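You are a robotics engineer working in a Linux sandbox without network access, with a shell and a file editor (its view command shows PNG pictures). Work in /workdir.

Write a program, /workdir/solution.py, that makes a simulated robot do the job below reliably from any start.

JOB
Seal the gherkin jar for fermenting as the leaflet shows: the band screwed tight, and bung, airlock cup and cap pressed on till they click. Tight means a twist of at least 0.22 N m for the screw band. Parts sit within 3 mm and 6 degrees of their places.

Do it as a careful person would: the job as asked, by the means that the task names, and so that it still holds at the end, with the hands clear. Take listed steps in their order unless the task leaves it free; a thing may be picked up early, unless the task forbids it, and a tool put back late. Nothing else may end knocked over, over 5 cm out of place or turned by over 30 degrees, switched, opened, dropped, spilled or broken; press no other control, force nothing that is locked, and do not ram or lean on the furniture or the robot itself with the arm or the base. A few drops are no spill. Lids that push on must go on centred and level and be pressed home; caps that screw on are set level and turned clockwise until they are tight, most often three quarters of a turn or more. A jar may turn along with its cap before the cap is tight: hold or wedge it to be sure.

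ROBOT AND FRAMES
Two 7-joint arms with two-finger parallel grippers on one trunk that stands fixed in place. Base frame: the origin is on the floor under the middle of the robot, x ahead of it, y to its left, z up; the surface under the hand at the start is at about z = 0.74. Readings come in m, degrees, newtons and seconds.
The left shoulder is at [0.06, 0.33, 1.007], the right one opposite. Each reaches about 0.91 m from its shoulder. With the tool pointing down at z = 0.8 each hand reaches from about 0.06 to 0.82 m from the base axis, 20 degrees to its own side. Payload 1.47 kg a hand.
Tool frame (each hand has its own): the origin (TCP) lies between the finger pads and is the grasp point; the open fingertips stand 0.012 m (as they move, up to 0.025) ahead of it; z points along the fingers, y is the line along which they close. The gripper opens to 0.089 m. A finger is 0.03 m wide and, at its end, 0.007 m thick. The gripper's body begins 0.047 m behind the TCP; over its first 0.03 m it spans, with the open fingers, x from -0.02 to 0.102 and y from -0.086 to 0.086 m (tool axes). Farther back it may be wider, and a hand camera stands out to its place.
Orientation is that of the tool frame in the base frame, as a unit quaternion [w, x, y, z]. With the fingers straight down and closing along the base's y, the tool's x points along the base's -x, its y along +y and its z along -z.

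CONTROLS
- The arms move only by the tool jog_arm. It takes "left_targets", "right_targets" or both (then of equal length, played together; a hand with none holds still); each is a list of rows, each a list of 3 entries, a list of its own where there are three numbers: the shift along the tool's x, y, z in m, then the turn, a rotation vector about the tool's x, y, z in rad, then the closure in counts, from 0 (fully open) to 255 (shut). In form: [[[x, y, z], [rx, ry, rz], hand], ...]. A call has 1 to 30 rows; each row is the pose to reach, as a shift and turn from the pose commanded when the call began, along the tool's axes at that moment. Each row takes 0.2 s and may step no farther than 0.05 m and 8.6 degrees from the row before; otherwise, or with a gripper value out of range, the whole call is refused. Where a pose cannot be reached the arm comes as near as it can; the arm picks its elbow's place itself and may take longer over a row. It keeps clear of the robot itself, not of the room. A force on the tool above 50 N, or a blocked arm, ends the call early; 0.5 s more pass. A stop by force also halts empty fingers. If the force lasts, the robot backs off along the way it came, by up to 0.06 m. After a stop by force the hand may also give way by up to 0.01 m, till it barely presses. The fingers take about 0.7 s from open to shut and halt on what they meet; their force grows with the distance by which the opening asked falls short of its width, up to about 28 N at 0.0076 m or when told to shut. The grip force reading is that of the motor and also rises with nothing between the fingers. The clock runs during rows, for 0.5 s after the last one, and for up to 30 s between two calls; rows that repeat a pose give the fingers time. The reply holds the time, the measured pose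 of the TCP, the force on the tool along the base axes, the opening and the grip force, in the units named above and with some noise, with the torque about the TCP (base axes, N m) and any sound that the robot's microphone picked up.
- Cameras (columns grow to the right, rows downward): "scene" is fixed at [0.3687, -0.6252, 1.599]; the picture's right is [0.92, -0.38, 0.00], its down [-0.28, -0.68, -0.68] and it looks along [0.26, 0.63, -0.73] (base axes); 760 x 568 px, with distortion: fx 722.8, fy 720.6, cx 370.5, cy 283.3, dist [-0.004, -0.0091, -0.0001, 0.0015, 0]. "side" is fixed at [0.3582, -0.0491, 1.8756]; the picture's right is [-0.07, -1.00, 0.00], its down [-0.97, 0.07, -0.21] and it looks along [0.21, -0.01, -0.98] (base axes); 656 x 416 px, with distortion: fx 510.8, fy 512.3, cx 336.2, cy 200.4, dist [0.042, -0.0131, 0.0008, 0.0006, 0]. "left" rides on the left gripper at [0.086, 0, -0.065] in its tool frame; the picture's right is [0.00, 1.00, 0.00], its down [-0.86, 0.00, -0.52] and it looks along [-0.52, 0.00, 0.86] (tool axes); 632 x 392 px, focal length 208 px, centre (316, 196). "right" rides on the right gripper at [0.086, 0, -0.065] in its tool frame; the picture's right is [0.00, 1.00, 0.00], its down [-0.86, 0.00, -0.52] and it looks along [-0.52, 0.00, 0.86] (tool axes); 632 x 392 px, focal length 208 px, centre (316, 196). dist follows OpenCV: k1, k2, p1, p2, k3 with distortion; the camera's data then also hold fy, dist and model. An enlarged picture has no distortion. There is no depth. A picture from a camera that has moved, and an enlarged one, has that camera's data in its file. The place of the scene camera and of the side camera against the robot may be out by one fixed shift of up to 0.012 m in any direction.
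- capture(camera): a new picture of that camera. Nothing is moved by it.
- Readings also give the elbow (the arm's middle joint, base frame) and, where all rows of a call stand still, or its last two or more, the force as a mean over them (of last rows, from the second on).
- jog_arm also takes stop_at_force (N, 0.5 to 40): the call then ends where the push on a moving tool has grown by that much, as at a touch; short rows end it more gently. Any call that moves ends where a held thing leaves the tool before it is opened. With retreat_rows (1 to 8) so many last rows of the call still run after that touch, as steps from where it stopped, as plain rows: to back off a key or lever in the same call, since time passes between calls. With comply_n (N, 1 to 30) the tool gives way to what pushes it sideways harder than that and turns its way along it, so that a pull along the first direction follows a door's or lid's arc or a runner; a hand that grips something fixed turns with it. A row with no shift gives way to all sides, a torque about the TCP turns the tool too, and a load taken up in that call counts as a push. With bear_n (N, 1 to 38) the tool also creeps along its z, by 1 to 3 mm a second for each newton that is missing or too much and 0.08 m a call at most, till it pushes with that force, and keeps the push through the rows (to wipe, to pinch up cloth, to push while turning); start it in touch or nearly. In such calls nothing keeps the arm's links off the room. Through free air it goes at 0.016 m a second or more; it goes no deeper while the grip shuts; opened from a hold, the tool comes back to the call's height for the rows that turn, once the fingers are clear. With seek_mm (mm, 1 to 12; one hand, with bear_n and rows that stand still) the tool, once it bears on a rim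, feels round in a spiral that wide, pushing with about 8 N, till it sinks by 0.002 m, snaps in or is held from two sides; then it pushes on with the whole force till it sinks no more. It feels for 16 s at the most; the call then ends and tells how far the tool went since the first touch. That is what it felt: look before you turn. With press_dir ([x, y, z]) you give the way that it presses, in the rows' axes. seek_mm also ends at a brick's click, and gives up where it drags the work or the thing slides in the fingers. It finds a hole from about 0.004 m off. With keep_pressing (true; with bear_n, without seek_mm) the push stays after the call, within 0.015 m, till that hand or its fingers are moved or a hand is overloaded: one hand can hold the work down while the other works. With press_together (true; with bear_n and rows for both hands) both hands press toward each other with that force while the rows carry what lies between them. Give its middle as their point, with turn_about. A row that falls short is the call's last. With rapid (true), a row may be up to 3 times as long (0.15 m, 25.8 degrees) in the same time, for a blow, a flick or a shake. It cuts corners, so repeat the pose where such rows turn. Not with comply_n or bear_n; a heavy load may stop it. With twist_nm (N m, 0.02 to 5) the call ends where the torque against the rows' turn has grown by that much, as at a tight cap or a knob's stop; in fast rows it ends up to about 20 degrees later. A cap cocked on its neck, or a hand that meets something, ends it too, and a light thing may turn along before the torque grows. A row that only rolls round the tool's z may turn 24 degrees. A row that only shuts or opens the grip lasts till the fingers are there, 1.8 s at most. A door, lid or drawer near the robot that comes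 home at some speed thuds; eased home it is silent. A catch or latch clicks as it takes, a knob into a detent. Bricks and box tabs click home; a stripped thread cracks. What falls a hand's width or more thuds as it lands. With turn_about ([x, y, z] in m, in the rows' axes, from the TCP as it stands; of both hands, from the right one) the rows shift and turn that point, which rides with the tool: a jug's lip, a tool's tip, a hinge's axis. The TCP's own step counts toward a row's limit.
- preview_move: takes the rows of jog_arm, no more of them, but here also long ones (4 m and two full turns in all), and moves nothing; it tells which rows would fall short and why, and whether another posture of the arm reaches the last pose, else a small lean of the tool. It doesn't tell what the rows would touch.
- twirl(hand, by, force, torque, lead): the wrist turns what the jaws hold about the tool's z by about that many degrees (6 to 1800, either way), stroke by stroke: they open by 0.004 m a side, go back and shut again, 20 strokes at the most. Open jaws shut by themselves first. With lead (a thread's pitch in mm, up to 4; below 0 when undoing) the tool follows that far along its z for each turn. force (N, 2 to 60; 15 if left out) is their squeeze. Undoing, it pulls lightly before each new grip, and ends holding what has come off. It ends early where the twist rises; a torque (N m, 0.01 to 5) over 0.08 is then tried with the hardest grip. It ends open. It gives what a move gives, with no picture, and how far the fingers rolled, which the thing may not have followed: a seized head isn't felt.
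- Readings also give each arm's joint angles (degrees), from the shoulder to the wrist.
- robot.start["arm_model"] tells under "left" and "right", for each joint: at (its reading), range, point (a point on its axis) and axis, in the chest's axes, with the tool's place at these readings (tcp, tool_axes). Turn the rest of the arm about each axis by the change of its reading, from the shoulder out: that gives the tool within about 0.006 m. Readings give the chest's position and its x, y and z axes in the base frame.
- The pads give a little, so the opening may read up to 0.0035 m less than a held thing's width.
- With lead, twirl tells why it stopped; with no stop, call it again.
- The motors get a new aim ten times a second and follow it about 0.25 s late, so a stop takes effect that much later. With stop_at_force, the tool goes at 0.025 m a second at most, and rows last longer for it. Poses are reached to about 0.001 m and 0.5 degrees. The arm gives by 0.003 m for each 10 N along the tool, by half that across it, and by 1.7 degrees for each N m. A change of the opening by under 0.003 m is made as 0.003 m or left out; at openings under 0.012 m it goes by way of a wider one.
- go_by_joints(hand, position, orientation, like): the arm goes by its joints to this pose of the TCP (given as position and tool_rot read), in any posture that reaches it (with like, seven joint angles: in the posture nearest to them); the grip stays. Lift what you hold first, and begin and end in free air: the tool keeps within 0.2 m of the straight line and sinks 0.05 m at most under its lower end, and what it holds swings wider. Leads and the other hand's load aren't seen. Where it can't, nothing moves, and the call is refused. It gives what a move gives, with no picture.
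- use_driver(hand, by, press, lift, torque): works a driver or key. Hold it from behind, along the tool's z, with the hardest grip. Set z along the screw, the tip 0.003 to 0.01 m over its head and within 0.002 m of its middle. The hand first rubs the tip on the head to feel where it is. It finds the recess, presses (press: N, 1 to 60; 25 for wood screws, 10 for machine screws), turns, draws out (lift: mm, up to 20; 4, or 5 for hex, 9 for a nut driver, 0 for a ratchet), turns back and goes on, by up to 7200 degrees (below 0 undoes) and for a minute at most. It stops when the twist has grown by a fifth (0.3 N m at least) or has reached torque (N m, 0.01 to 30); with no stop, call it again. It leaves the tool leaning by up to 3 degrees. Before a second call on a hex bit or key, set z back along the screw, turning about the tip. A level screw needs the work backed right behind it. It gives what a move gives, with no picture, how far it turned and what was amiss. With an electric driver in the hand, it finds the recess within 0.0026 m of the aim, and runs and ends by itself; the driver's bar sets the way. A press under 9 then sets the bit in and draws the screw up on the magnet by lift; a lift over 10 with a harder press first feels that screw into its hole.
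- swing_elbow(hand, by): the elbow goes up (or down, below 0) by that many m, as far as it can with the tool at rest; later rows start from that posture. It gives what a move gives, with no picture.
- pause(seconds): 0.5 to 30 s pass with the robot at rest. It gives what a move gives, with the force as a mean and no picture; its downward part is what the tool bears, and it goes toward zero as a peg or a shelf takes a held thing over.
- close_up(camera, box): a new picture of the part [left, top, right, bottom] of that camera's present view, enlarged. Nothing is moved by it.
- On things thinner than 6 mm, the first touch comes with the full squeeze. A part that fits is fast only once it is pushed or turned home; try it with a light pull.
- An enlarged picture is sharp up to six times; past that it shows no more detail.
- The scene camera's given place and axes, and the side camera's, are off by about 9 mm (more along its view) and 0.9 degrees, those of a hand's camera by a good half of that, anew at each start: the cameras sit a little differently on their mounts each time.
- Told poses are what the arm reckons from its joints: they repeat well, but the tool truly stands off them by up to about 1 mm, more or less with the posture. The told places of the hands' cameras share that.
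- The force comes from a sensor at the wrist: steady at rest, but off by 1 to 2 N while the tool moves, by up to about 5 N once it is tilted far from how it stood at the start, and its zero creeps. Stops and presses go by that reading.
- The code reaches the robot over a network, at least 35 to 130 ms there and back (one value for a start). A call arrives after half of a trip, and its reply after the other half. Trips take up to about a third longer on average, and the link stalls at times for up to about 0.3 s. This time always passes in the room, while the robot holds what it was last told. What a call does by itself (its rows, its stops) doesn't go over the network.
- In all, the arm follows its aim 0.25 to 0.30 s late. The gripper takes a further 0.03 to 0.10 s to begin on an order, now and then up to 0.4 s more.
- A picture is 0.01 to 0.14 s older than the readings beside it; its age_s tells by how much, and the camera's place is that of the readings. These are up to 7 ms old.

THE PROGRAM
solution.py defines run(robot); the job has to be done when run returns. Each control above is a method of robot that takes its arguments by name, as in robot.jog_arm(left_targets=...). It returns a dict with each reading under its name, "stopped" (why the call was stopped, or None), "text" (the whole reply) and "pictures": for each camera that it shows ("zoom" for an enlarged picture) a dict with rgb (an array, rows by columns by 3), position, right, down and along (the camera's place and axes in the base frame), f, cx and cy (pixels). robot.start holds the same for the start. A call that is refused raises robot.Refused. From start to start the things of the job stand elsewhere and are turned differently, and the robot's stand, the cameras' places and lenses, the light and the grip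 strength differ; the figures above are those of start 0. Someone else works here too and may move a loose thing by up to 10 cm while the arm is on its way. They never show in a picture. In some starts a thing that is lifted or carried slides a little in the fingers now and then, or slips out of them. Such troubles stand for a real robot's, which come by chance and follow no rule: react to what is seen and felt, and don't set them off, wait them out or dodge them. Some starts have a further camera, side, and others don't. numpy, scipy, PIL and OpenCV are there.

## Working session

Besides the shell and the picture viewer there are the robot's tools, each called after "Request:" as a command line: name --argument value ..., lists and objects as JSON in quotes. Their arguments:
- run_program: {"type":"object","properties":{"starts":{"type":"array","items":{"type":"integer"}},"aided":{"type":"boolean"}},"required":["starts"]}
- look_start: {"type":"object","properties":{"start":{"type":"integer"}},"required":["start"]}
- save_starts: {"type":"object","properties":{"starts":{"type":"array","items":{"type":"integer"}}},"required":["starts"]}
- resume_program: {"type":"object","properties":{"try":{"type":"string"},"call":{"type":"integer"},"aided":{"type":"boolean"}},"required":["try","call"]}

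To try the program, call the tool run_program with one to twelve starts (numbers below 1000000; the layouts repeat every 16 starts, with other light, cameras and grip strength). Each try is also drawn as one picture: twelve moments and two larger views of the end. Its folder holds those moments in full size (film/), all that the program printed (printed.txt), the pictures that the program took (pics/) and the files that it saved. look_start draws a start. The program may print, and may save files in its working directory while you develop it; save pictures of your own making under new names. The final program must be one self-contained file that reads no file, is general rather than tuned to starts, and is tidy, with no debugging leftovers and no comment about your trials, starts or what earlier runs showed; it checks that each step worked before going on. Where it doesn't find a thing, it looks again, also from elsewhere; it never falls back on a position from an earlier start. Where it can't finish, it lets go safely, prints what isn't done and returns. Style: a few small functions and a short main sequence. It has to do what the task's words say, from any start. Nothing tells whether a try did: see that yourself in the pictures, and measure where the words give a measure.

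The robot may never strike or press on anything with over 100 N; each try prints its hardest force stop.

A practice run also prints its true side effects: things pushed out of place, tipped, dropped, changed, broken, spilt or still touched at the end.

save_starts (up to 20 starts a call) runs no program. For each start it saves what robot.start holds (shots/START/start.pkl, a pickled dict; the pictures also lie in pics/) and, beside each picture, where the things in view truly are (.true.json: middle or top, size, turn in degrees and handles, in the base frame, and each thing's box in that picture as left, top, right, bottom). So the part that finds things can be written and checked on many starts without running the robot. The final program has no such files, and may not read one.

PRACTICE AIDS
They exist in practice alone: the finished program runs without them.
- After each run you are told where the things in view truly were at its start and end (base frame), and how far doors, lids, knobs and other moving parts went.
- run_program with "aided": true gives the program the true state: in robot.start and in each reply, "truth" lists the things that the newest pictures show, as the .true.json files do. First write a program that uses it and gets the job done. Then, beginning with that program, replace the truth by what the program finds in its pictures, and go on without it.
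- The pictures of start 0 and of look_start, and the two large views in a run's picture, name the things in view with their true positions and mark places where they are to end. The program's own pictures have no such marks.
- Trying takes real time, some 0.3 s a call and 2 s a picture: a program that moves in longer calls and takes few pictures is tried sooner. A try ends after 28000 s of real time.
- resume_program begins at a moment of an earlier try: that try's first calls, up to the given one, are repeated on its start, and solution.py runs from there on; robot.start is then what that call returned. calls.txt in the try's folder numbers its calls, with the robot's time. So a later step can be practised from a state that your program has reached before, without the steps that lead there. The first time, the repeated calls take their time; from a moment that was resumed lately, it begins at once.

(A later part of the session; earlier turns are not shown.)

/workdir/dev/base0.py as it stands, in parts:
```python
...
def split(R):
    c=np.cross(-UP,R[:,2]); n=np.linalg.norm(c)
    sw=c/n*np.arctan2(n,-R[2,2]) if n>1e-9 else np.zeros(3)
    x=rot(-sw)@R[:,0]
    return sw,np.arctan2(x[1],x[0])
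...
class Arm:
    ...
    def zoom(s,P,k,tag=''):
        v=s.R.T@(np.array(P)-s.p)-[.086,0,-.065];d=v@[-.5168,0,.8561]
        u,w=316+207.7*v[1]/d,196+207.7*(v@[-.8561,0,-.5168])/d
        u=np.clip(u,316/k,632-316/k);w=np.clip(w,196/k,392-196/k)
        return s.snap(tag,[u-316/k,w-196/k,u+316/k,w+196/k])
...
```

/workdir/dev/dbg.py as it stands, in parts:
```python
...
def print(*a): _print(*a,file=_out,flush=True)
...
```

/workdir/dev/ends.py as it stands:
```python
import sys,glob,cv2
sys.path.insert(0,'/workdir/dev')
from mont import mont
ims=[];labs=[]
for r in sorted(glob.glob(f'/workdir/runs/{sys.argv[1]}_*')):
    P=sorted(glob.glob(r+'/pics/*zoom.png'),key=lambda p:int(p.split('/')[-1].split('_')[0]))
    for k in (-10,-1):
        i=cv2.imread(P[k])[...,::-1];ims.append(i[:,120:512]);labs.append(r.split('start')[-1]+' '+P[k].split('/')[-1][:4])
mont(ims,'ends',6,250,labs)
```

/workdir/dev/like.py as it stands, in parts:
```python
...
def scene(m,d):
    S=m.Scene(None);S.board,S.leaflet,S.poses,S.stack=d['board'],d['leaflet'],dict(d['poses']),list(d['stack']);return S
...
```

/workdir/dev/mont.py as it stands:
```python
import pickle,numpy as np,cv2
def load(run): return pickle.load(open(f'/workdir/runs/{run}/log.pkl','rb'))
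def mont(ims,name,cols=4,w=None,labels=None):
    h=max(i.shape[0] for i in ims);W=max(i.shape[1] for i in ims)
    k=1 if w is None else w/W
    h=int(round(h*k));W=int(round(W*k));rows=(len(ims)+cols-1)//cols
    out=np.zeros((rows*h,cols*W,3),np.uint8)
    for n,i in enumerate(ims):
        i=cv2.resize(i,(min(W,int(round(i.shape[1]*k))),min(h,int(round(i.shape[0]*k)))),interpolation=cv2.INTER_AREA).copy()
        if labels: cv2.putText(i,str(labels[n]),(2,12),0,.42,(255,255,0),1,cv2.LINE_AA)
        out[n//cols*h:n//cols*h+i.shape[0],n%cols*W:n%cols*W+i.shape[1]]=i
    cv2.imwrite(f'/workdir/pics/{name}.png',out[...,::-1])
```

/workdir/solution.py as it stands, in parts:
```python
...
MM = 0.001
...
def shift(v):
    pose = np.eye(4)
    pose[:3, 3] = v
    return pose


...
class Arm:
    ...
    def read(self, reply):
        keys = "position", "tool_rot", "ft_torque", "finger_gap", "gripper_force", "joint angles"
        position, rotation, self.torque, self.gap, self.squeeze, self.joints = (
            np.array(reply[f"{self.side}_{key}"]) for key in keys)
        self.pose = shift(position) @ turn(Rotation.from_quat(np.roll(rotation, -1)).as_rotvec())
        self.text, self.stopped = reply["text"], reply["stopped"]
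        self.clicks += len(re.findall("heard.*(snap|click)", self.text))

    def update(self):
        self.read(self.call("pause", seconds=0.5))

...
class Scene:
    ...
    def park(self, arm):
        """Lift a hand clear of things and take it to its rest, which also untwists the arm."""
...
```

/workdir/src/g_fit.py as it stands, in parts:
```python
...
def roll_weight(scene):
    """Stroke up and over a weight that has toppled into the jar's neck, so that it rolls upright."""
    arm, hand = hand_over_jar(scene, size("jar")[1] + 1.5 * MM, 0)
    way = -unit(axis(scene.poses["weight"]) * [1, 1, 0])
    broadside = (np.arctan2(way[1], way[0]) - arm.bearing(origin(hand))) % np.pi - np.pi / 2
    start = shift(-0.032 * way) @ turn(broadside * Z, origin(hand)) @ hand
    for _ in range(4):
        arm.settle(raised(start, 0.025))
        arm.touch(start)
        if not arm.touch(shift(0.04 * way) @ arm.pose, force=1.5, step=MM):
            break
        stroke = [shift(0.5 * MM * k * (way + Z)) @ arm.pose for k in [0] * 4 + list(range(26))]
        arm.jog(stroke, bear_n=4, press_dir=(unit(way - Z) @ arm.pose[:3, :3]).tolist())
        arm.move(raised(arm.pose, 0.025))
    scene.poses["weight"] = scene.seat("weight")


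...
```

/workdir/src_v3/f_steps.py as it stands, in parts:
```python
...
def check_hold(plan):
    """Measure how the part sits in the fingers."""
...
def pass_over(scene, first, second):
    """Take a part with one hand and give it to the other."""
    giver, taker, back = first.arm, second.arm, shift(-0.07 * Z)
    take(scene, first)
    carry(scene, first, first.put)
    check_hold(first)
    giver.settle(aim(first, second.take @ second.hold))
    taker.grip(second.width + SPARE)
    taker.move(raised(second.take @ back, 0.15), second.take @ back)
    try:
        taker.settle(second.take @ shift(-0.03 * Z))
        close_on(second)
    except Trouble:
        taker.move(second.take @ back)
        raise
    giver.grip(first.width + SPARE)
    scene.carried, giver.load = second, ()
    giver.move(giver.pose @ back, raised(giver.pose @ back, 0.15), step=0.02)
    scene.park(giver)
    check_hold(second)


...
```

Request:
resume_program --try "079_start5017" --call 180

```text
start 5017: the program ran to its end; ended at 1883 s after 981 calls; force stops 1, the hardest at 50 N; side effects: none; picture: runs/088_start5017/film.png
truly, at the start (base frame, m): gherkin jar middle [0.682, -0.017, 0.829], turned 167.0 degrees; pickle weight middle [0.513, 0.271, 0.759], turned -65.0 degrees; rubber jar seal middle [0.492, 0.171, 0.745], turned -108.0 degrees; holed jar lid middle [0.801, -0.032, 0.757], turned -117.0 degrees; airlock bell middle [0.736, -0.304, 0.777], turned -107.0 degrees; screw band middle [0.794, 0.212, 0.76], turned 16.0 degrees; rubber bung middle [0.534, -0.372, 0.75], turned -29.0 degrees; airlock cup middle [0.669, 0.154, 0.771], turned -38.0 degrees; airlock cap middle [0.499, -0.254, 0.747], turned -28.0 degrees; pickling board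 middle [0.657, -0.027, 0.755], turned -90.0 degrees
truly, at the end (base frame, m): gherkin jar middle [0.611, -0.012, 0.829], turned 167.0 degrees; pickle weight middle [0.61, -0.011, 0.889], turned 98.0 degrees; rubber jar seal middle [0.61, -0.012, 0.902], turned -111.0 degrees; holed jar lid middle [0.61, -0.012, 0.911], turned -66.0 degrees; airlock bell middle [0.61, -0.012, 0.969], turned -73.0 degrees; screw band middle [0.611, -0.012, 0.903], turned -129.0 degrees; rubber bung middle [0.61, -0.012, 0.921], turned 105.0 degrees; airlock cup middle [0.61, -0.012, 0.956], turned -178.0 degrees; airlock cap middle [0.61, -0.012, 0.993], turned -12.0 degrees
bung: the bung isn't in the fingers
bung: the right arm was stopped in row 6 (right hand): the held thing left the tool; the commanded pose is now the measured one
bung: the bung lies otherwise than it seemed
bung: the bung isn't in the fingers
The jar is sealed.
```

```bash
cd /workdir && ls runs/088_start5017/pics/*.png | wc -l; python - <<'E'
from PIL import Image, ImageDraw
import glob,re
fs=sorted(glob.glob('runs/088_start5017/pics/*zoom.png'),key=lambda f:int(re.findall(r'(\d+)_zoom',f)[0]))
print(len(fs))
fs=fs[-112:-32]
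W,H=200,124
im=Image.new('RGB',(W*8,H*10))
for i,f in enumerate(fs):
    p=Image.open(f).resize((W,H))
    ImageDraw.Draw(p).text((3,3),f.split('/')[-1][:-9],fill=(255,0,0))
    im.paste(p,((i%8)*W,(i//8)*H))
im.save('pics/m.png')
E
```

```text
189
165
```

View /workdir/pics/m.png

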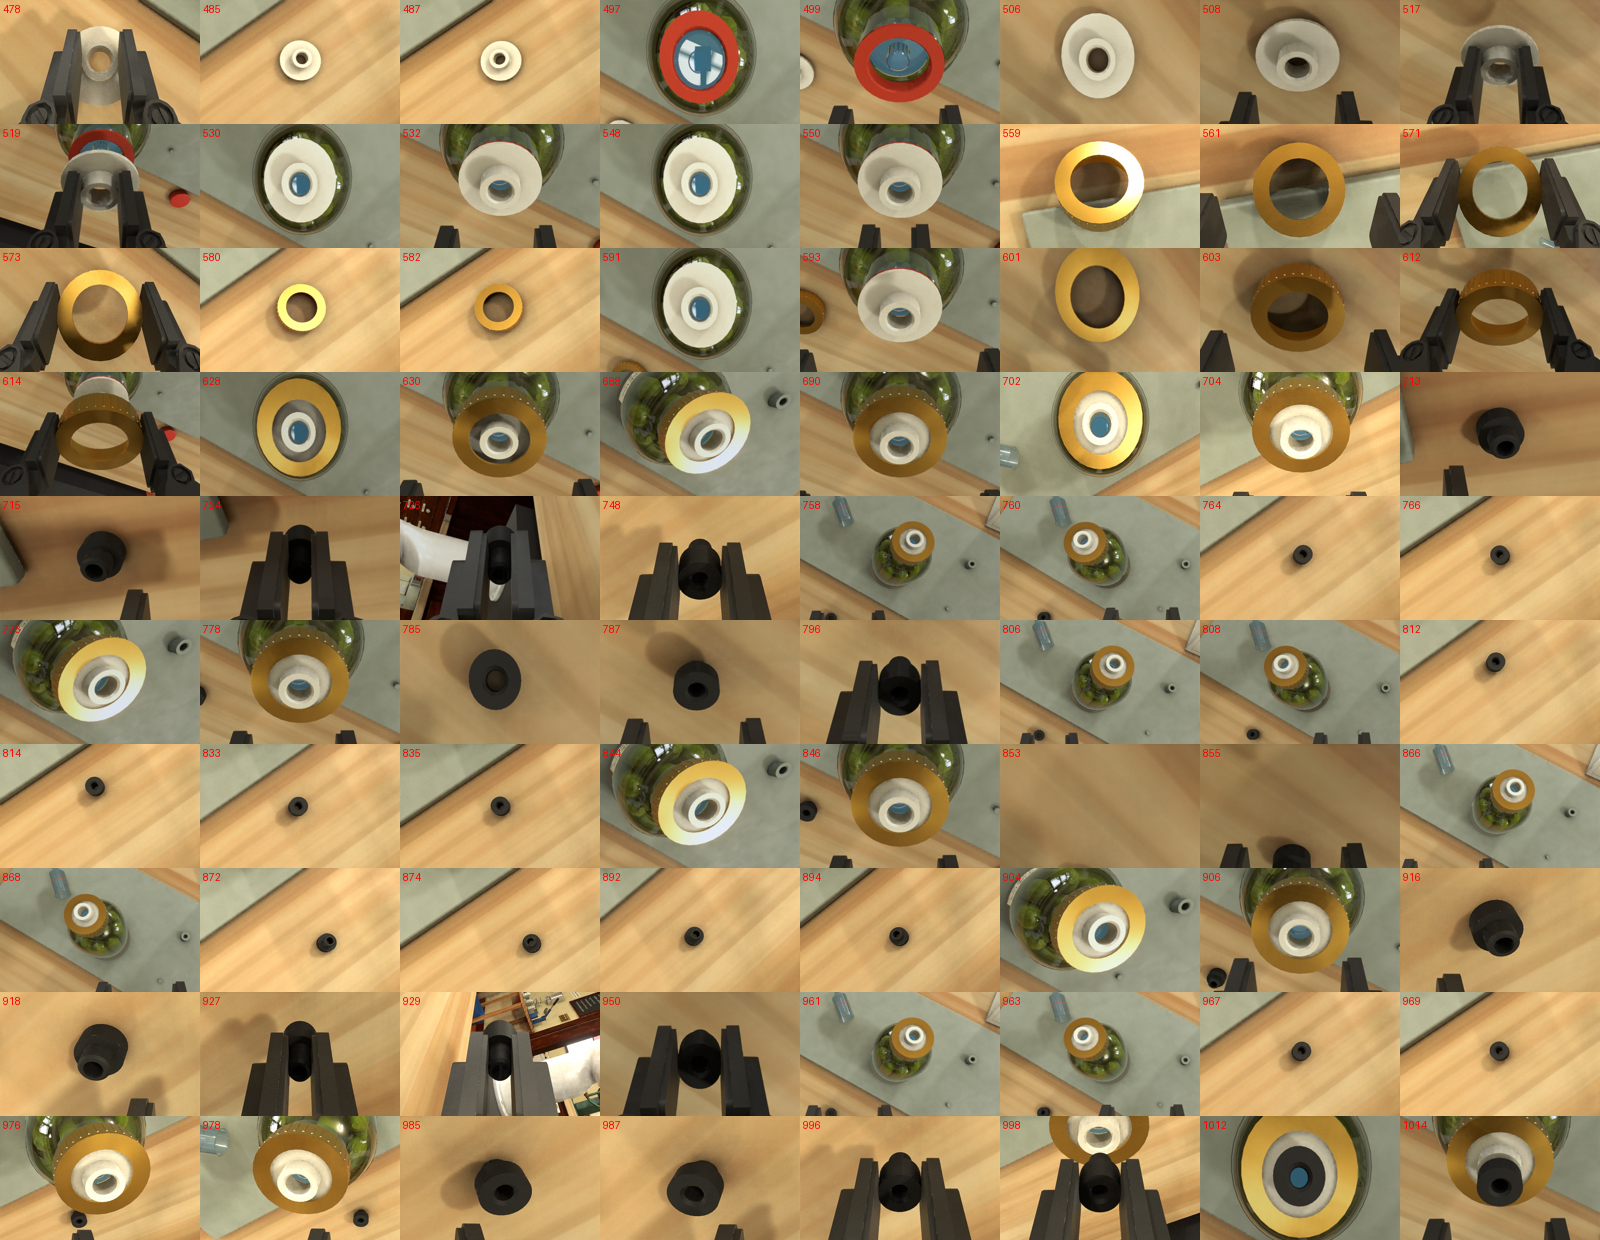

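```bash
cd /workdir && grep -l "bung isn't in the fingers" runs/*/printed.txt runs/*/out.txt 2>/dev/null; for f in runs/07[3-8]*/out.txt; do awk '/^== bung/{p=1} /^== cup/{p=0} p' $f | grep -q "^PASS bung [lr]" && { echo $f; awk '/^== bung/{p=1} /^== cup/{p=0} p' $f | grep " grip \|lower_in" | sed 's/F \[.*gap/gap/' | cut -c1-70 | head -3; }; done
```

```text
runs/088_start5017/printed.txt
runs/036_start105/out.txt
runs/036_start110/out.txt
runs/036_start96/out.txt
runs/040_start112/out.txt
runs/040_start121/out.txt
runs/052_start137/out.txt
runs/073_start1017/out.txt
runs/073_start1017/out.txt
906 grip r [ 535.2 -372.3  775.4] gap 0.0105 12.1 []
1013 grip r [451.7  51.1 778.4] gap 0.0183 6.6 []
1025 touch<lower_in left 11.8 r [612.4  -9.3 956.9] gap 0.0223 16.3 ['
runs/074_start3017/out.txt
792 grip r [ 534.8 -372.5  775.3] gap 0.0108 8.5 []
834 touch<lower_in left 11.1 l [615.7 -12.2 958. ] gap 0.0223 18.9 ['s
837 press<lower_in left -2.0 l [615.7 -11.6 956. ] gap 0.0223 18.6 []
runs/078_start4009/out.txt
907 grip r [ 534.5 -373.2  775. ] gap 0.0112 12.3 []
949 touch<lower_in left 11.0 l [616.4 -10.  957. ] gap 0.0227 17.5 ['s
951 press<lower_in left -2.9 l [616.   -8.8 954.1] gap 0.0227 17.8 []
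```

```bash
cd /workdir && awk '/^== bung/{p=1} /^== cup/{p=0} p' runs/073_start1017/out.txt | cut -c1-170 | head -24; for f in runs/07[3-8]*/out.txt; do grep -h "^[a-z]*: " $f; done | sed 's/row [0-9]*//; s/left\|right//g' | sort | uniq -c | sort -rn | cut -c1-130; cat runs/079*/printed.txt | sed 's/row [0-9]*//; s/left\|right//g' | sort | uniq -c | sort -rn | cut -c1-130
```

```text
== bung state 5 t 866.0
PLAN bung ((0, 30), 0.0) None 0.2s
PASS bung right pitch 180 w 14 hold [ 0.   0.  13.3] to [ 0.44 -0.04  0.86] lean/twist [(1, 5), (90, -16)]
     left pitch 0 w 23 hold [ 0.  -0.  40.1] to [ 0.61 -0.01  0.91] lean/twist [(90, 11), (0, 2)] 2.0s
  #102 sight lid [612.2 -11.2 912.1] d [ 0.2 -1.4  1.1] tilt 0.0 da 0.0 sh 0.81 0.5s
  #104 sight bung [ 534.8 -371.8  750.7] d [-1.2 -0.2  0.7] tilt 179.4 da 0.7 sh 0.93 0.7s
906 grip r [ 535.2 -372.3  775.4] F [-2.3  0.9  5. ] T [-0.05 -0.1  -0.03] gap 0.0105 12.1 []
  #106 check_hold bung [-0.2 -0.  23.1] d [-0.2  0.  -0.2] tilt 0.0 da 0.0 sh 0.69 0.2s
  #107 check_hold bung [-0.2 -0.  23.2] d [0. 0. 0.] tilt 0.0 da 0.0 sh 0.68 0.2s
  POSTURE 923 l [  26   29  -18  135  103   95 -102] 1.238 [0.44 0.03 0.86]
   TRUE [('bung', [0.439, -0.028, 0.864], 0.0, 90), ('jar', [0.612, -0.011, 0.829], 167.0, 0)]
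bung: the bung isn't in the fingers
  POSTURE 946 l [ 71  17 -36 125  14  42 -14] 1.276 [0.45 0.05 0.83]
  #108 check_hold bung [-1.9 -0.  28.5] d [-1.9  0.  -1.6] tilt 180.0 da 0.0 sh 0.65 0.2s
953 touch<set_down left 18.5 l [451.6  48.5 777.8] F [-0.4 -0.6  0.1] T [ 0.11 -0.02  0.  ] gap 0.0189 6.2 ['stopped in row 23 (left hand): touch']
  #109 sightings jar [611.7 -11.6 830.9] d [-0.5 -0.3  1.9] tilt 1.4 da 1.4 sh 0.77 1.9s
  #111 sightings bung [453.3  47.7 751.8] d [ 3.2 -2.2  2.5] tilt 1.2 da 1.5 sh 0.88 0.6s
== bung state 6 t 977.9
PLAN bung ((0, 30), 0.0) right pitch 0 w 23 hold [ 0.  -0.  37.1] to [ 0.61 -0.01  0.91] lean/twist [(1, -4), (0, 0)] 2.2s
  #113 sight lid [611.9  -9.5 911.4] d [-0.1  0.3  0.4] tilt 0.0 da 0.0 sh 0.86 0.4s
  #115 sight bung [451.4  50.7 750.7] d [-1.8  3.  -1.1] tilt 1.2 da 0.0 sh 0.95 0.3s
1013 grip r [451.7  51.1 778.4] F [ 0.2 -0.1  1.2] T [ 0.03 -0.1  -0.02] gap 0.0183 6.6 []
  #117 check_hold bung [ 0.2 -0.  27.3] d [0.2 0.  0.1] tilt 180.0 da 0.0 sh 0.65 0.1s
  #118 check_hold bung [ 0.  -0.  27.1] d [-0.1  0.  -0.1] tilt 180.0 da 0.0 sh 0.56 0.2s
     13 seal: the seal is nowhere to be seen
      7 seal: the  arm fell short
      6 weight: the weight isn't where it should be
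      5 seal: the seal isn't where it should be
      5 lid: no hand can take the lid as it lies
      4 seal: the  arm was stopped in  ( hand): the held thing  the tool; the commanded pose is now the measured one
      4 lid: the lid isn't where it should be
      4 band: the band isn't where it should be
      3 weight: the jar isn't where it should be
      3 weight: the  arm was stopped in  ( hand): the held thing  the tool; the commanded pose is now the measured one
      3 seal: the seal isn't in the fingers
      2 weight: the weight isn't in the fingers
      2 lid: the lid isn't in the fingers
      2 lid: the  arm fell short
      2 cup: the cup isn't where it should be
      2 bung: the bung isn't seated
      2 band: the  arm was stopped in  ( hand): the held thing  the tool; the commanded pose is now the measured one
      1 weight: the weight lies otherwise than it seemed
      1 cup: the fingers met something on their way to the cup
      1 cup: the cup lies otherwise than it seemed
      1 cup: the  arm was stopped in  ( hand): the held thing  the tool; the commanded pose is now the measured one
      1 cap: the fingers met something on their way to the cap
      1 cap: the cap isn't where it should be
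      1 bung: the bung isn't where it should be
      1 bung: the bung isn't in the fingers
      1 bell: the bell lies otherwise than it seemed
      1 bell: the bell isn't where it should be
     11 The jar is sealed.
      7 weight: no hand can take the weight as it lies
      1 weight: the weight isn't where it should be
      1 weight: the jar isn't where it should be
      1 weight: the  hand lost what it held
      1 weight: the  arm was stopped in  ( hand): the held thing  the tool; the commanded pose is now the measured one
      1 seal: the  arm was stopped in  ( hand): the held thing  the tool; the commanded pose is now the measured one
      1 lid: the  arm was stopped in  ( hand): the held thing  the tool; the commanded pose is now the measured one
      1 cap: the  arm was stopped in  ( hand): the held thing  the tool; the commanded pose is now the measured one
      1 bell: the bell isn't where it should be
      1 Stopped: the weight could not be fitted. Not fitted: weight, seal, lid, band, bung, cup, bell, cap.
```

```bash
cd /workdir && python - <<'E'
p='src/f_steps.py';s=open(p).read()
s=s.replace('''    scene.park(giver)
    check_hold(second)''','''    scene.park(giver)
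    taker.update()  # A soft part presses on the taker's pads only once the giver no longer squashes it.
    check_hold(second)''')
open(p,'w').write(s)
p='src/g_fit.py';s=open(p).read()
s=s.replace('''[shift(0.5 * MM * k * (way + Z)) @ arm.pose for k in [0] * 4 + list(range(26))]''','''[shift(max(k, 0) * 0.5 * MM * (way + Z)) @ arm.pose for k in range(-4, 26)]''')
open(p,'w').write(s)
E
cat src/*.py > solution.py; diff final_v3.py solution.py; python -m pyflakes solution.py; awk 'length>120' solution.py; cp solution.py final_v4.py; md5sum solution.py
```

```text
1282a1283
>     taker.update()  # A soft part presses on the taker's pads only once the giver no longer squashes it.
1444a1446,1462
> def roll_weight(scene):
>     """Stroke up and over a weight that has toppled into the jar's neck, so that it rolls upright."""
>     arm, hand = hand_over_jar(scene, size("jar")[1] + 1.5 * MM, 0)
>     way = -unit(axis(scene.poses["weight"]) * [1, 1, 0])
>     broadside = (np.arctan2(way[1], way[0]) - arm.bearing(origin(hand))) % np.pi - np.pi / 2
>     start = shift(-0.032 * way) @ turn(broadside * Z, origin(hand)) @ hand
>     for _ in range(4):
>         arm.settle(raised(start, 0.025))
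>         arm.touch(start)
>         if not arm.touch(shift(0.04 * way) @ arm.pose, force=1.5, step=MM):
>             break
>         stroke = [shift(max(k, 0) * 0.5 * MM * (way + Z)) @ arm.pose for k in range(-4, 26)]
>         arm.jog(stroke, bear_n=4, press_dir=(unit(way - Z) @ arm.pose[:3, :3]).tolist())
>         arm.move(raised(arm.pose, 0.025))
>     scene.poses["weight"] = scene.seat("weight")
> 
> 
1589a1608,1609
>     if name == "weight" and scene.is_over_jar(name, scene.poses[name]) and tilt(scene.poses[name]) > 30:
>         roll_weight(scene)
cc504d4ab902032e172a6f6a0aa2f0b1  solution.py
python3.13: No module named pyflakes
```

Request:
run_program --starts '[5020,5021,5022,5023,5024,5025,5026,5027,5028,5029,5030,5033]'

```text
start 5020: the program ran to its end; ended at 1243 s after 796 calls; force stops 0; side effects: none; picture: runs/089_start5020/film.png
truly, at the start (base frame, m): gherkin jar middle [0.693, -0.132, 0.829], turned -173.0 degrees; pickle weight middle [0.532, -0.258, 0.751], turned -40.0 degrees; rubber jar seal middle [0.579, -0.151, 0.759], turned 76.0 degrees; holed jar lid middle [0.691, 0.111, 0.764], turned -129.0 degrees; airlock bell middle [0.772, -0.446, 0.751], turned -2.0 degrees; screw band middle [0.807, 0.149, 0.763], turned 58.0 degrees; rubber bung middle [0.548, 0.0, 0.75], turned -91.0 degrees; airlock cup middle [0.738, -0.282, 0.771], turned 86.0 degrees; airlock cap middle [0.638, -0.308, 0.761], turned 86.0 degrees; pickling board middle [0.688, -0.113, 0.755], turned -91.0 degrees
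truly, at the end (base frame, m): gherkin jar middle [0.643, -0.067, 0.829], turned -174.0 degrees; pickle weight middle [0.643, -0.067, 0.889], turned -30.0 degrees; rubber jar seal middle [0.643, -0.067, 0.902], turned 103.0 degrees; holed jar lid middle [0.644, -0.068, 0.911], turned -139.0 degrees; airlock bell middle [0.643, -0.068, 0.969], turned 104.0 degrees; screw band middle [0.643, -0.067, 0.903], turned -150.0 degrees; rubber bung middle [0.643, -0.068, 0.921], turned -83.0 degrees; airlock cup middle [0.643, -0.068, 0.956], turned 149.0 degrees; airlock cap middle [0.643, -0.068, 0.993], turned 142.0 degrees
lid: the lid isn't where it should be
The jar is sealed.

start 5021: the program ran to its end; ended at 1186 s after 745 calls; force stops 0; side effects: none; picture: runs/089_start5021/film.png
truly, at the start (base frame, m): gherkin jar middle [0.625, 0.053, 0.829], turned 93.0 degrees; pickle weight middle [0.441, 0.197, 0.751], turned -146.0 degrees; rubber jar seal middle [0.524, 0.051, 0.759], turned -147.0 degrees; holed jar lid middle [0.619, -0.061, 0.764], turned -149.0 degrees; airlock bell middle [0.686, -0.207, 0.777], turned -30.0 degrees; screw band middle [0.675, 0.305, 0.763], turned -68.0 degrees; rubber bung middle [0.448, -0.129, 0.75], turned 64.0 degrees; airlock cup middle [0.734, 0.016, 0.771], turned 153.0 degrees; airlock cap middle [0.546, -0.199, 0.761], turned -54.0 degrees; pickling board middle [0.61, 0.05, 0.755], turned -90.0 degrees
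truly, at the end (base frame, m): gherkin jar middle [0.599, 0.115, 0.829], turned 102.0 degrees; pickle weight middle [0.599, 0.115, 0.89], turned -148.0 degrees; rubber jar seal middle [0.599, 0.115, 0.902], turned -160.0 degrees; holed jar lid middle [0.599, 0.114, 0.911], turned -116.0 degrees; airlock bell middle [0.599, 0.115, 0.969], turned -13.0 degrees; screw band middle [0.599, 0.115, 0.903], turned 86.0 degrees; rubber bung middle [0.599, 0.114, 0.921], turned 86.0 degrees; airlock cup middle [0.599, 0.114, 0.956], turned -178.0 degrees; airlock cap middle [0.599, 0.114, 0.993], turned -26.0 degrees
lid: the left arm was stopped in row 4 (left hand): the held thing left the tool; the commanded pose is now the measured one
The jar is sealed.

start 5022: the program ran to its end; ended at 1118 s after 714 calls; force stops 0; side effects: none; picture: runs/089_start5022/film.png
truly, at the start (base frame, m): gherkin jar middle [0.661, -0.003, 0.829], turned -13.0 degrees; pickle weight middle [0.55, 0.036, 0.765], turned -136.0 degrees; rubber jar seal middle [0.593, 0.259, 0.759], turned -22.0 degrees; holed jar lid middle [0.64, 0.16, 0.764], turned -1.0 degrees; airlock bell middle [0.699, -0.292, 0.777], turned 27.0 degrees; screw band middle [0.755, 0.238, 0.763], turned 30.0 degrees; rubber bung middle [0.599, -0.138, 0.764], turned 123.0 degrees; airlock cup middle [0.752, -0.146, 0.771], turned -66.0 degrees; airlock cap middle [0.515, -0.255, 0.761], turned 148.0 degrees
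truly, at the end (base frame, m): gherkin jar middle [0.629, -0.036, 0.829], turned -14.0 degrees; pickle weight middle [0.629, -0.036, 0.889], turned 143.0 degrees; rubber jar seal middle [0.629, -0.036, 0.902], turned -152.0 degrees; holed jar lid middle [0.63, -0.035, 0.911], turned -13.0 degrees; airlock bell middle [0.629, -0.036, 0.969], turned 52.0 degrees; screw band middle [0.629, -0.036, 0.903], turned -178.0 degrees; rubber bung middle [0.63, -0.036, 0.921], turned 121.0 degrees; airlock cup middle [0.63, -0.036, 0.956], turned 151.0 degrees; airlock cap middle [0.629, -0.036, 0.993], turned -177.0 degrees
cap: the right arm was stopped in row 7 (right hand): the held thing left the tool; the commanded pose is now the measured one
The jar is sealed.

start 5023: the program ran to its end; ended at 987 s after 658 calls; force stops 0; side effects: none; picture: runs/089_start5023/film.png
truly, at the start (base frame, m): gherkin jar middle [0.704, 0.047, 0.829], turned 161.0 degrees; pickle weight middle [0.507, 0.257, 0.765], turned -73.0 degrees; rubber jar seal middle [0.537, 0.001, 0.759], turned -162.0 degrees; holed jar lid middle [0.7, 0.203, 0.764], turned 140.0 degrees; airlock bell middle [0.598, -0.238, 0.777], turned 27.0 degrees; screw band middle [0.679, 0.304, 0.763], turned -111.0 degrees; rubber bung middle [0.443, 0.018, 0.75], turned -39.0 degrees; airlock cup middle [0.586, -0.171, 0.771], turned -142.0 degrees; airlock cap middle [0.452, -0.049, 0.747], turned 31.0 degrees; pickling board middle [0.613, 0.021, 0.755], turned -90.0 degrees
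truly, at the end (base frame, m): gherkin jar middle [0.542, 0.111, 0.829], turned 161.0 degrees; pickle weight middle [0.543, 0.111, 0.889], turned -83.0 degrees; rubber jar seal middle [0.542, 0.111, 0.902], turned -176.0 degrees; holed jar lid middle [0.542, 0.11, 0.911], turned 132.0 degrees; airlock bell middle [0.542, 0.11, 0.969], turned 51.0 degrees; screw band middle [0.542, 0.111, 0.903], turned 45.0 degrees; rubber bung middle [0.542, 0.11, 0.921], turned -2.0 degrees; airlock cup middle [0.542, 0.11, 0.956], turned 171.0 degrees; airlock cap middle [0.542, 0.11, 0.993], turned 22.0 degrees
The jar is sealed.

start 5024: the program ran to its end; ended at 1050 s after 702 calls; force stops 0; side effects: none; picture: runs/089_start5024/film.png
truly, at the start (base frame, m): gherkin jar middle [0.656, 0.032, 0.829], turned 86.0 degrees; pickle weight middle [0.6, 0.207, 0.765], turned -15.0 degrees; rubber jar seal middle [0.527, 0.163, 0.759], turned -168.0 degrees; holed jar lid middle [0.712, 0.223, 0.764], turned 60.0 degrees; airlock bell middle [0.718, -0.155, 0.777], turned 64.0 degrees; screw band middle [0.69, 0.408, 0.763], turned -91.0 degrees; rubber bung middle [0.556, -0.062, 0.764], turned 5.0 degrees; airlock cup middle [0.745, 0.097, 0.771], turned 161.0 degrees; airlock cap middle [0.507, 0.087, 0.756], turned -168.0 degrees; pickling board middle [0.649, 0.115, 0.755], turned -90.0 degrees
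truly, at the end (base frame, m): gherkin jar middle [0.588, 0.058, 0.829], turned 83.0 degrees; pickle weight middle [0.589, 0.057, 0.889], turned -37.0 degrees; rubber jar seal middle [0.588, 0.058, 0.902], turned 149.0 degrees; holed jar lid middle [0.589, 0.057, 0.911], turned 41.0 degrees; airlock bell middle [0.589, 0.059, 0.969], turned 91.0 degrees; screw band middle [0.588, 0.058, 0.903], turned 46.0 degrees; rubber bung middle [0.589, 0.057, 0.921], turned 66.0 degrees; airlock cup middle [0.588, 0.058, 0.956], turned -169.0 degrees; airlock cap middle [0.588, 0.058, 0.993], turned 61.0 degrees
band: the left arm was stopped in row 14 (left hand): the held thing left the tool; the commanded pose is now the measured one
The jar is sealed.

start 5025: the program ran to its end; ended at 994 s after 660 calls; force stops 0; side effects: none; picture: runs/089_start5025/film.png
truly, at the start (base frame, m): gherkin jar middle [0.653, -0.105, 0.829], turned 75.0 degrees; pickle weight middle [0.458, -0.141, 0.751], turned -42.0 degrees; rubber jar seal middle [0.437, 0.124, 0.745], turned 102.0 degrees; holed jar lid middle [0.67, 0.045, 0.764], turned 89.0 degrees; airlock bell middle [0.72, -0.29, 0.777], turned 21.0 degrees; screw band middle [0.597, 0.245, 0.763], turned -145.0 degrees; rubber bung middle [0.533, 0.024, 0.764], turned -89.0 degrees; airlock cup middle [0.593, 0.076, 0.771], turned 155.0 degrees; airlock cap middle [0.537, -0.339, 0.761], turned -94.0 degrees; pickling board middle [0.605, -0.045, 0.755], turned -88.0 degrees
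truly, at the end (base frame, m): gherkin jar middle [0.566, -0.079, 0.829], turned 84.0 degrees; pickle weight middle [0.567, -0.079, 0.889], turned -87.0 degrees; rubber jar seal middle [0.566, -0.079, 0.902], turned 96.0 degrees; holed jar lid middle [0.566, -0.079, 0.911], turned 73.0 degrees; airlock bell middle [0.565, -0.078, 0.969], turned 71.0 degrees; screw band middle [0.566, -0.079, 0.903], turned -1.0 degrees; rubber bung middle [0.566, -0.079, 0.921], turned -131.0 degrees; airlock cup middle [0.565, -0.079, 0.956], turned 122.0 degrees; airlock cap middle [0.565, -0.079, 0.993], turned -66.0 degrees
The jar is sealed.

start 5026: the program ran to its end; ended at 1186 s after 734 calls; force stops 0; side effects: none; picture: runs/089_start5026/film.png
truly, at the start (base frame, m): gherkin jar middle [0.69, 0.148, 0.829], turned 118.0 degrees; pickle weight middle [0.493, 0.069, 0.765], turned 33.0 degrees; rubber jar seal middle [0.477, 0.338, 0.754], turned -91.0 degrees; holed jar lid middle [0.602, 0.275, 0.764], turned 28.0 degrees; airlock bell middle [0.693, -0.209, 0.777], turned 53.0 degrees; screw band middle [0.708, 0.311, 0.763], turned 158.0 degrees; rubber bung middle [0.541, -0.182, 0.764], turned 153.0 degrees; airlock cup middle [0.697, -0.095, 0.771], turned 36.0 degrees; airlock cap middle [0.469, -0.072, 0.758], turned -168.0 degrees
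truly, at the end (base frame, m): gherkin jar middle [0.594, 0.041, 0.829], turned 107.0 degrees; pickle weight middle [0.593, 0.04, 0.89], turned 163.0 degrees; rubber jar seal middle [0.594, 0.041, 0.902], turned 58.0 degrees; holed jar lid middle [0.594, 0.04, 0.911], turned 9.0 degrees; airlock bell middle [0.594, 0.041, 0.969], turned 79.0 degrees; screw band middle [0.594, 0.041, 0.903], turned -71.0 degrees; rubber bung middle [0.594, 0.04, 0.921], turned 172.0 degrees; airlock cup middle [0.594, 0.041, 0.956], turned -178.0 degrees; airlock cap middle [0.593, 0.041, 0.993], turned -19.0 degrees
The jar is sealed.

start 5027: the program ran to its end; ended at 1059 s after 715 calls; force stops 0; side effects: none; picture: runs/089_start5027/film.png
truly, at the start (base frame, m): gherkin jar middle [0.766, 0.051, 0.824], turned -5.0 degrees; pickle weight middle [0.447, 0.006, 0.751], turned 169.0 degrees; rubber jar seal middle [0.446, 0.219, 0.745], turned 177.0 degrees; holed jar lid middle [0.591, 0.056, 0.764], turned 130.0 degrees; airlock bell middle [0.617, -0.329, 0.763], turned -37.0 degrees; screw band middle [0.676, 0.271, 0.763], turned -128.0 degrees; rubber bung middle [0.509, -0.005, 0.764], turned 161.0 degrees; airlock cup middle [0.622, -0.209, 0.771], turned 158.0 degrees; airlock cap middle [0.561, -0.217, 0.761], turned 163.0 degrees; pickling board middle [0.61, 0.0, 0.755], turned -90.0 degrees
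truly, at the end (base frame, m): gherkin jar middle [0.595, -0.065, 0.829], turned 24.0 degrees; pickle weight middle [0.595, -0.064, 0.889], turned 158.0 degrees; rubber jar seal middle [0.595, -0.064, 0.902], turned 152.0 degrees; holed jar lid middle [0.595, -0.064, 0.911], turned 99.0 degrees; airlock bell middle [0.595, -0.064, 0.969], turned -13.0 degrees; screw band middle [0.595, -0.065, 0.903], turned 17.0 degrees; rubber bung middle [0.595, -0.064, 0.921], turned 77.0 degrees; airlock cup middle [0.595, -0.065, 0.956], turned 123.0 degrees; airlock cap middle [0.594, -0.065, 0.993], turned -178.0 degrees
weight: the jar isn't where it should be
The jar is sealed.

start 5028: the program ran to its end; ended at 1238 s after 775 calls; force stops 0; side effects: none; picture: runs/089_start5028/film.png
truly, at the start (base frame, m): gherkin jar middle [0.639, 0.049, 0.829], turned -91.0 degrees; pickle weight middle [0.453, -0.099, 0.751], turned -167.0 degrees; rubber jar seal middle [0.475, 0.235, 0.752], turned -116.0 degrees; holed jar lid middle [0.739, 0.199, 0.764], turned 28.0 degrees; airlock bell middle [0.728, -0.213, 0.777], turned -139.0 degrees; screw band middle [0.732, 0.303, 0.763], turned 38.0 degrees; rubber bung middle [0.492, 0.091, 0.764], turned 132.0 degrees; airlock cup middle [0.732, 0.026, 0.771], turned -42.0 degrees; airlock cap middle [0.57, -0.11, 0.761], turned -114.0 degrees
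truly, at the end (base frame, m): gherkin jar middle [0.566, 0.021, 0.829], turned -91.0 degrees; pickle weight middle [0.567, 0.02, 0.889], turned -147.0 degrees; rubber jar seal middle [0.566, 0.021, 0.902], turned 53.0 degrees; holed jar lid middle [0.566, 0.021, 0.911], turned 7.0 degrees; airlock bell middle [0.566, 0.023, 0.969], turned -176.0 degrees; screw band middle [0.566, 0.021, 0.903], turned 178.0 degrees; rubber bung middle [0.566, 0.021, 0.921], turned 0.0 degrees; airlock cup middle [0.566, 0.021, 0.956], turned -126.0 degrees; airlock cap middle [0.566, 0.021, 0.993], turned -37.0 degrees
lid: the lid isn't in the fingers
The jar is sealed.

start 5029: the program ran to its end; ended at 1197 s after 748 calls; force stops 0; side effects: none; picture: runs/089_start5029/film.png
truly, at the start (base frame, m): gherkin jar middle [0.632, -0.08, 0.829], turned 38.0 degrees; pickle weight middle [0.5, -0.087, 0.765], turned 16.0 degrees; rubber jar seal middle [0.509, 0.051, 0.759], turned 80.0 degrees; holed jar lid middle [0.673, 0.054, 0.764], turned -111.0 degrees; airlock bell middle [0.713, -0.317, 0.777], turned 164.0 degrees; screw band middle [0.641, 0.209, 0.763], turned -113.0 degrees; rubber bung middle [0.492, -0.253, 0.764], turned -12.0 degrees; airlock cup middle [0.611, -0.189, 0.771], turned 21.0 degrees; airlock cap middle [0.534, -0.408, 0.747], turned -18.0 degrees
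truly, at the end (base frame, m): gherkin jar middle [0.601, -0.067, 0.829], turned 49.0 degrees; pickle weight middle [0.601, -0.066, 0.889], turned -112.0 degrees; rubber jar seal middle [0.601, -0.067, 0.902], turned 87.0 degrees; holed jar lid middle [0.601, -0.068, 0.911], turned -130.0 degrees; airlock bell middle [0.6, -0.067, 0.969], turned -146.0 degrees; screw band middle [0.601, -0.067, 0.903], turned 49.0 degrees; rubber bung middle [0.601, -0.068, 0.921], turned 12.0 degrees; airlock cup middle [0.601, -0.068, 0.956], turned -162.0 degrees; airlock cap middle [0.6, -0.068, 0.993], turned 92.0 degrees
band: the band isn't where it should be
The jar is sealed.

start 5030: the program ran to its end; ended at 1003 s after 652 calls; force stops 0; side effects: none; picture: runs/089_start5030/film.png
truly, at the start (base frame, m): gherkin jar middle [0.67, 0.037, 0.829], turned -107.0 degrees; pickle weight middle [0.496, 0.229, 0.751], turned -68.0 degrees; rubber jar seal middle [0.604, 0.303, 0.759], turned -147.0 degrees; holed jar lid middle [0.751, 0.137, 0.764], turned 90.0 degrees; airlock bell middle [0.75, -0.159, 0.777], turned 76.0 degrees; screw band middle [0.769, 0.378, 0.763], turned 13.0 degrees; rubber bung middle [0.502, -0.079, 0.75], turned -147.0 degrees; airlock cup middle [0.766, -0.024, 0.771], turned 106.0 degrees; airlock cap middle [0.501, 0.11, 0.747], turned -170.0 degrees
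truly, at the end (base frame, m): gherkin jar middle [0.593, 0.039, 0.829], turned -107.0 degrees; pickle weight middle [0.593, 0.038, 0.889], turned -89.0 degrees; rubber jar seal middle [0.593, 0.038, 0.902], turned 165.0 degrees; holed jar lid middle [0.594, 0.038, 0.911], turned 89.0 degrees; airlock bell middle [0.593, 0.038, 0.969], turned 101.0 degrees; screw band middle [0.593, 0.039, 0.903], turned 157.0 degrees; rubber bung middle [0.594, 0.038, 0.921], turned -160.0 degrees; airlock cup middle [0.593, 0.038, 0.956], turned 159.0 degrees; airlock cap middle [0.593, 0.038, 0.993], turned 160.0 degrees
The jar is sealed.

start 5033: the program ran to its end; ended at 1594 s after 1041 calls; force stops 0; side effects: none; picture: runs/089_start5033/film.png
truly, at the start (base frame, m): gherkin jar middle [0.682, -0.017, 0.829], turned 167.0 degrees; pickle weight middle [0.513, 0.271, 0.759], turned -65.0 degrees; rubber jar seal middle [0.492, 0.171, 0.745], turned -108.0 degrees; holed jar lid middle [0.801, -0.032, 0.757], turned -117.0 degrees; airlock bell middle [0.736, -0.304, 0.777], turned -107.0 degrees; screw band middle [0.794, 0.212, 0.76], turned 16.0 degrees; rubber bung middle [0.534, -0.372, 0.75], turned -29.0 degrees; airlock cup middle [0.669, 0.154, 0.771], turned -38.0 degrees; airlock cap middle [0.499, -0.254, 0.747], turned -28.0 degrees
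truly, at the end (base frame, m): gherkin jar middle [0.627, 0.026, 0.829], turned 167.0 degrees; pickle weight middle [0.626, 0.026, 0.889], turned -46.0 degrees; rubber jar seal middle [0.627, 0.026, 0.902], turned -149.0 degrees; holed jar lid middle [0.628, 0.026, 0.911], turned -162.0 degrees; airlock bell middle [0.627, 0.027, 0.969], turned -73.0 degrees; screw band middle [0.627, 0.026, 0.903], turned -112.0 degrees; rubber bung middle [0.628, 0.026, 0.921], turned 15.0 degrees; airlock cup middle [0.627, 0.026, 0.956], turned 171.0 degrees; airlock cap middle [0.627, 0.026, 0.993], turned -3.0 degrees
weight: the weight isn't where it should be
weight: the right arm was stopped in row 14 (right hand): the held thing left the tool; the commanded pose is now the measured one
weight: the weight lies otherwise than it seemed
band: the right arm fell short
The jar is sealed.
```

```bash
cd /workdir && python dev/ends.py 089; md5sum solution.py final_v4.py runs/089_start5020/solution.py; python -m py_compile solution.py && echo ok; grep -n "open(\|pickle\|truth\|import " solution.py
```

```text
cc504d4ab902032e172a6f6a0aa2f0b1  solution.py
cc504d4ab902032e172a6f6a0aa2f0b1  final_v4.py
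cc504d4ab902032e172a6f6a0aa2f0b1  runs/089_start5020/solution.py
ok
6:import re
7:from collections import Counter, namedtuple
8:from contextlib import suppress
9:from copy import copy
10:from dataclasses import dataclass, replace
11:from functools import cached_property, lru_cache
12:from itertools import combinations, islice, permutations, product
14:import cv2
15:import numpy as np
16:from scipy import ndimage
17:from scipy.spatial import cKDTree
18:from scipy.spatial.transform import Rotation
```

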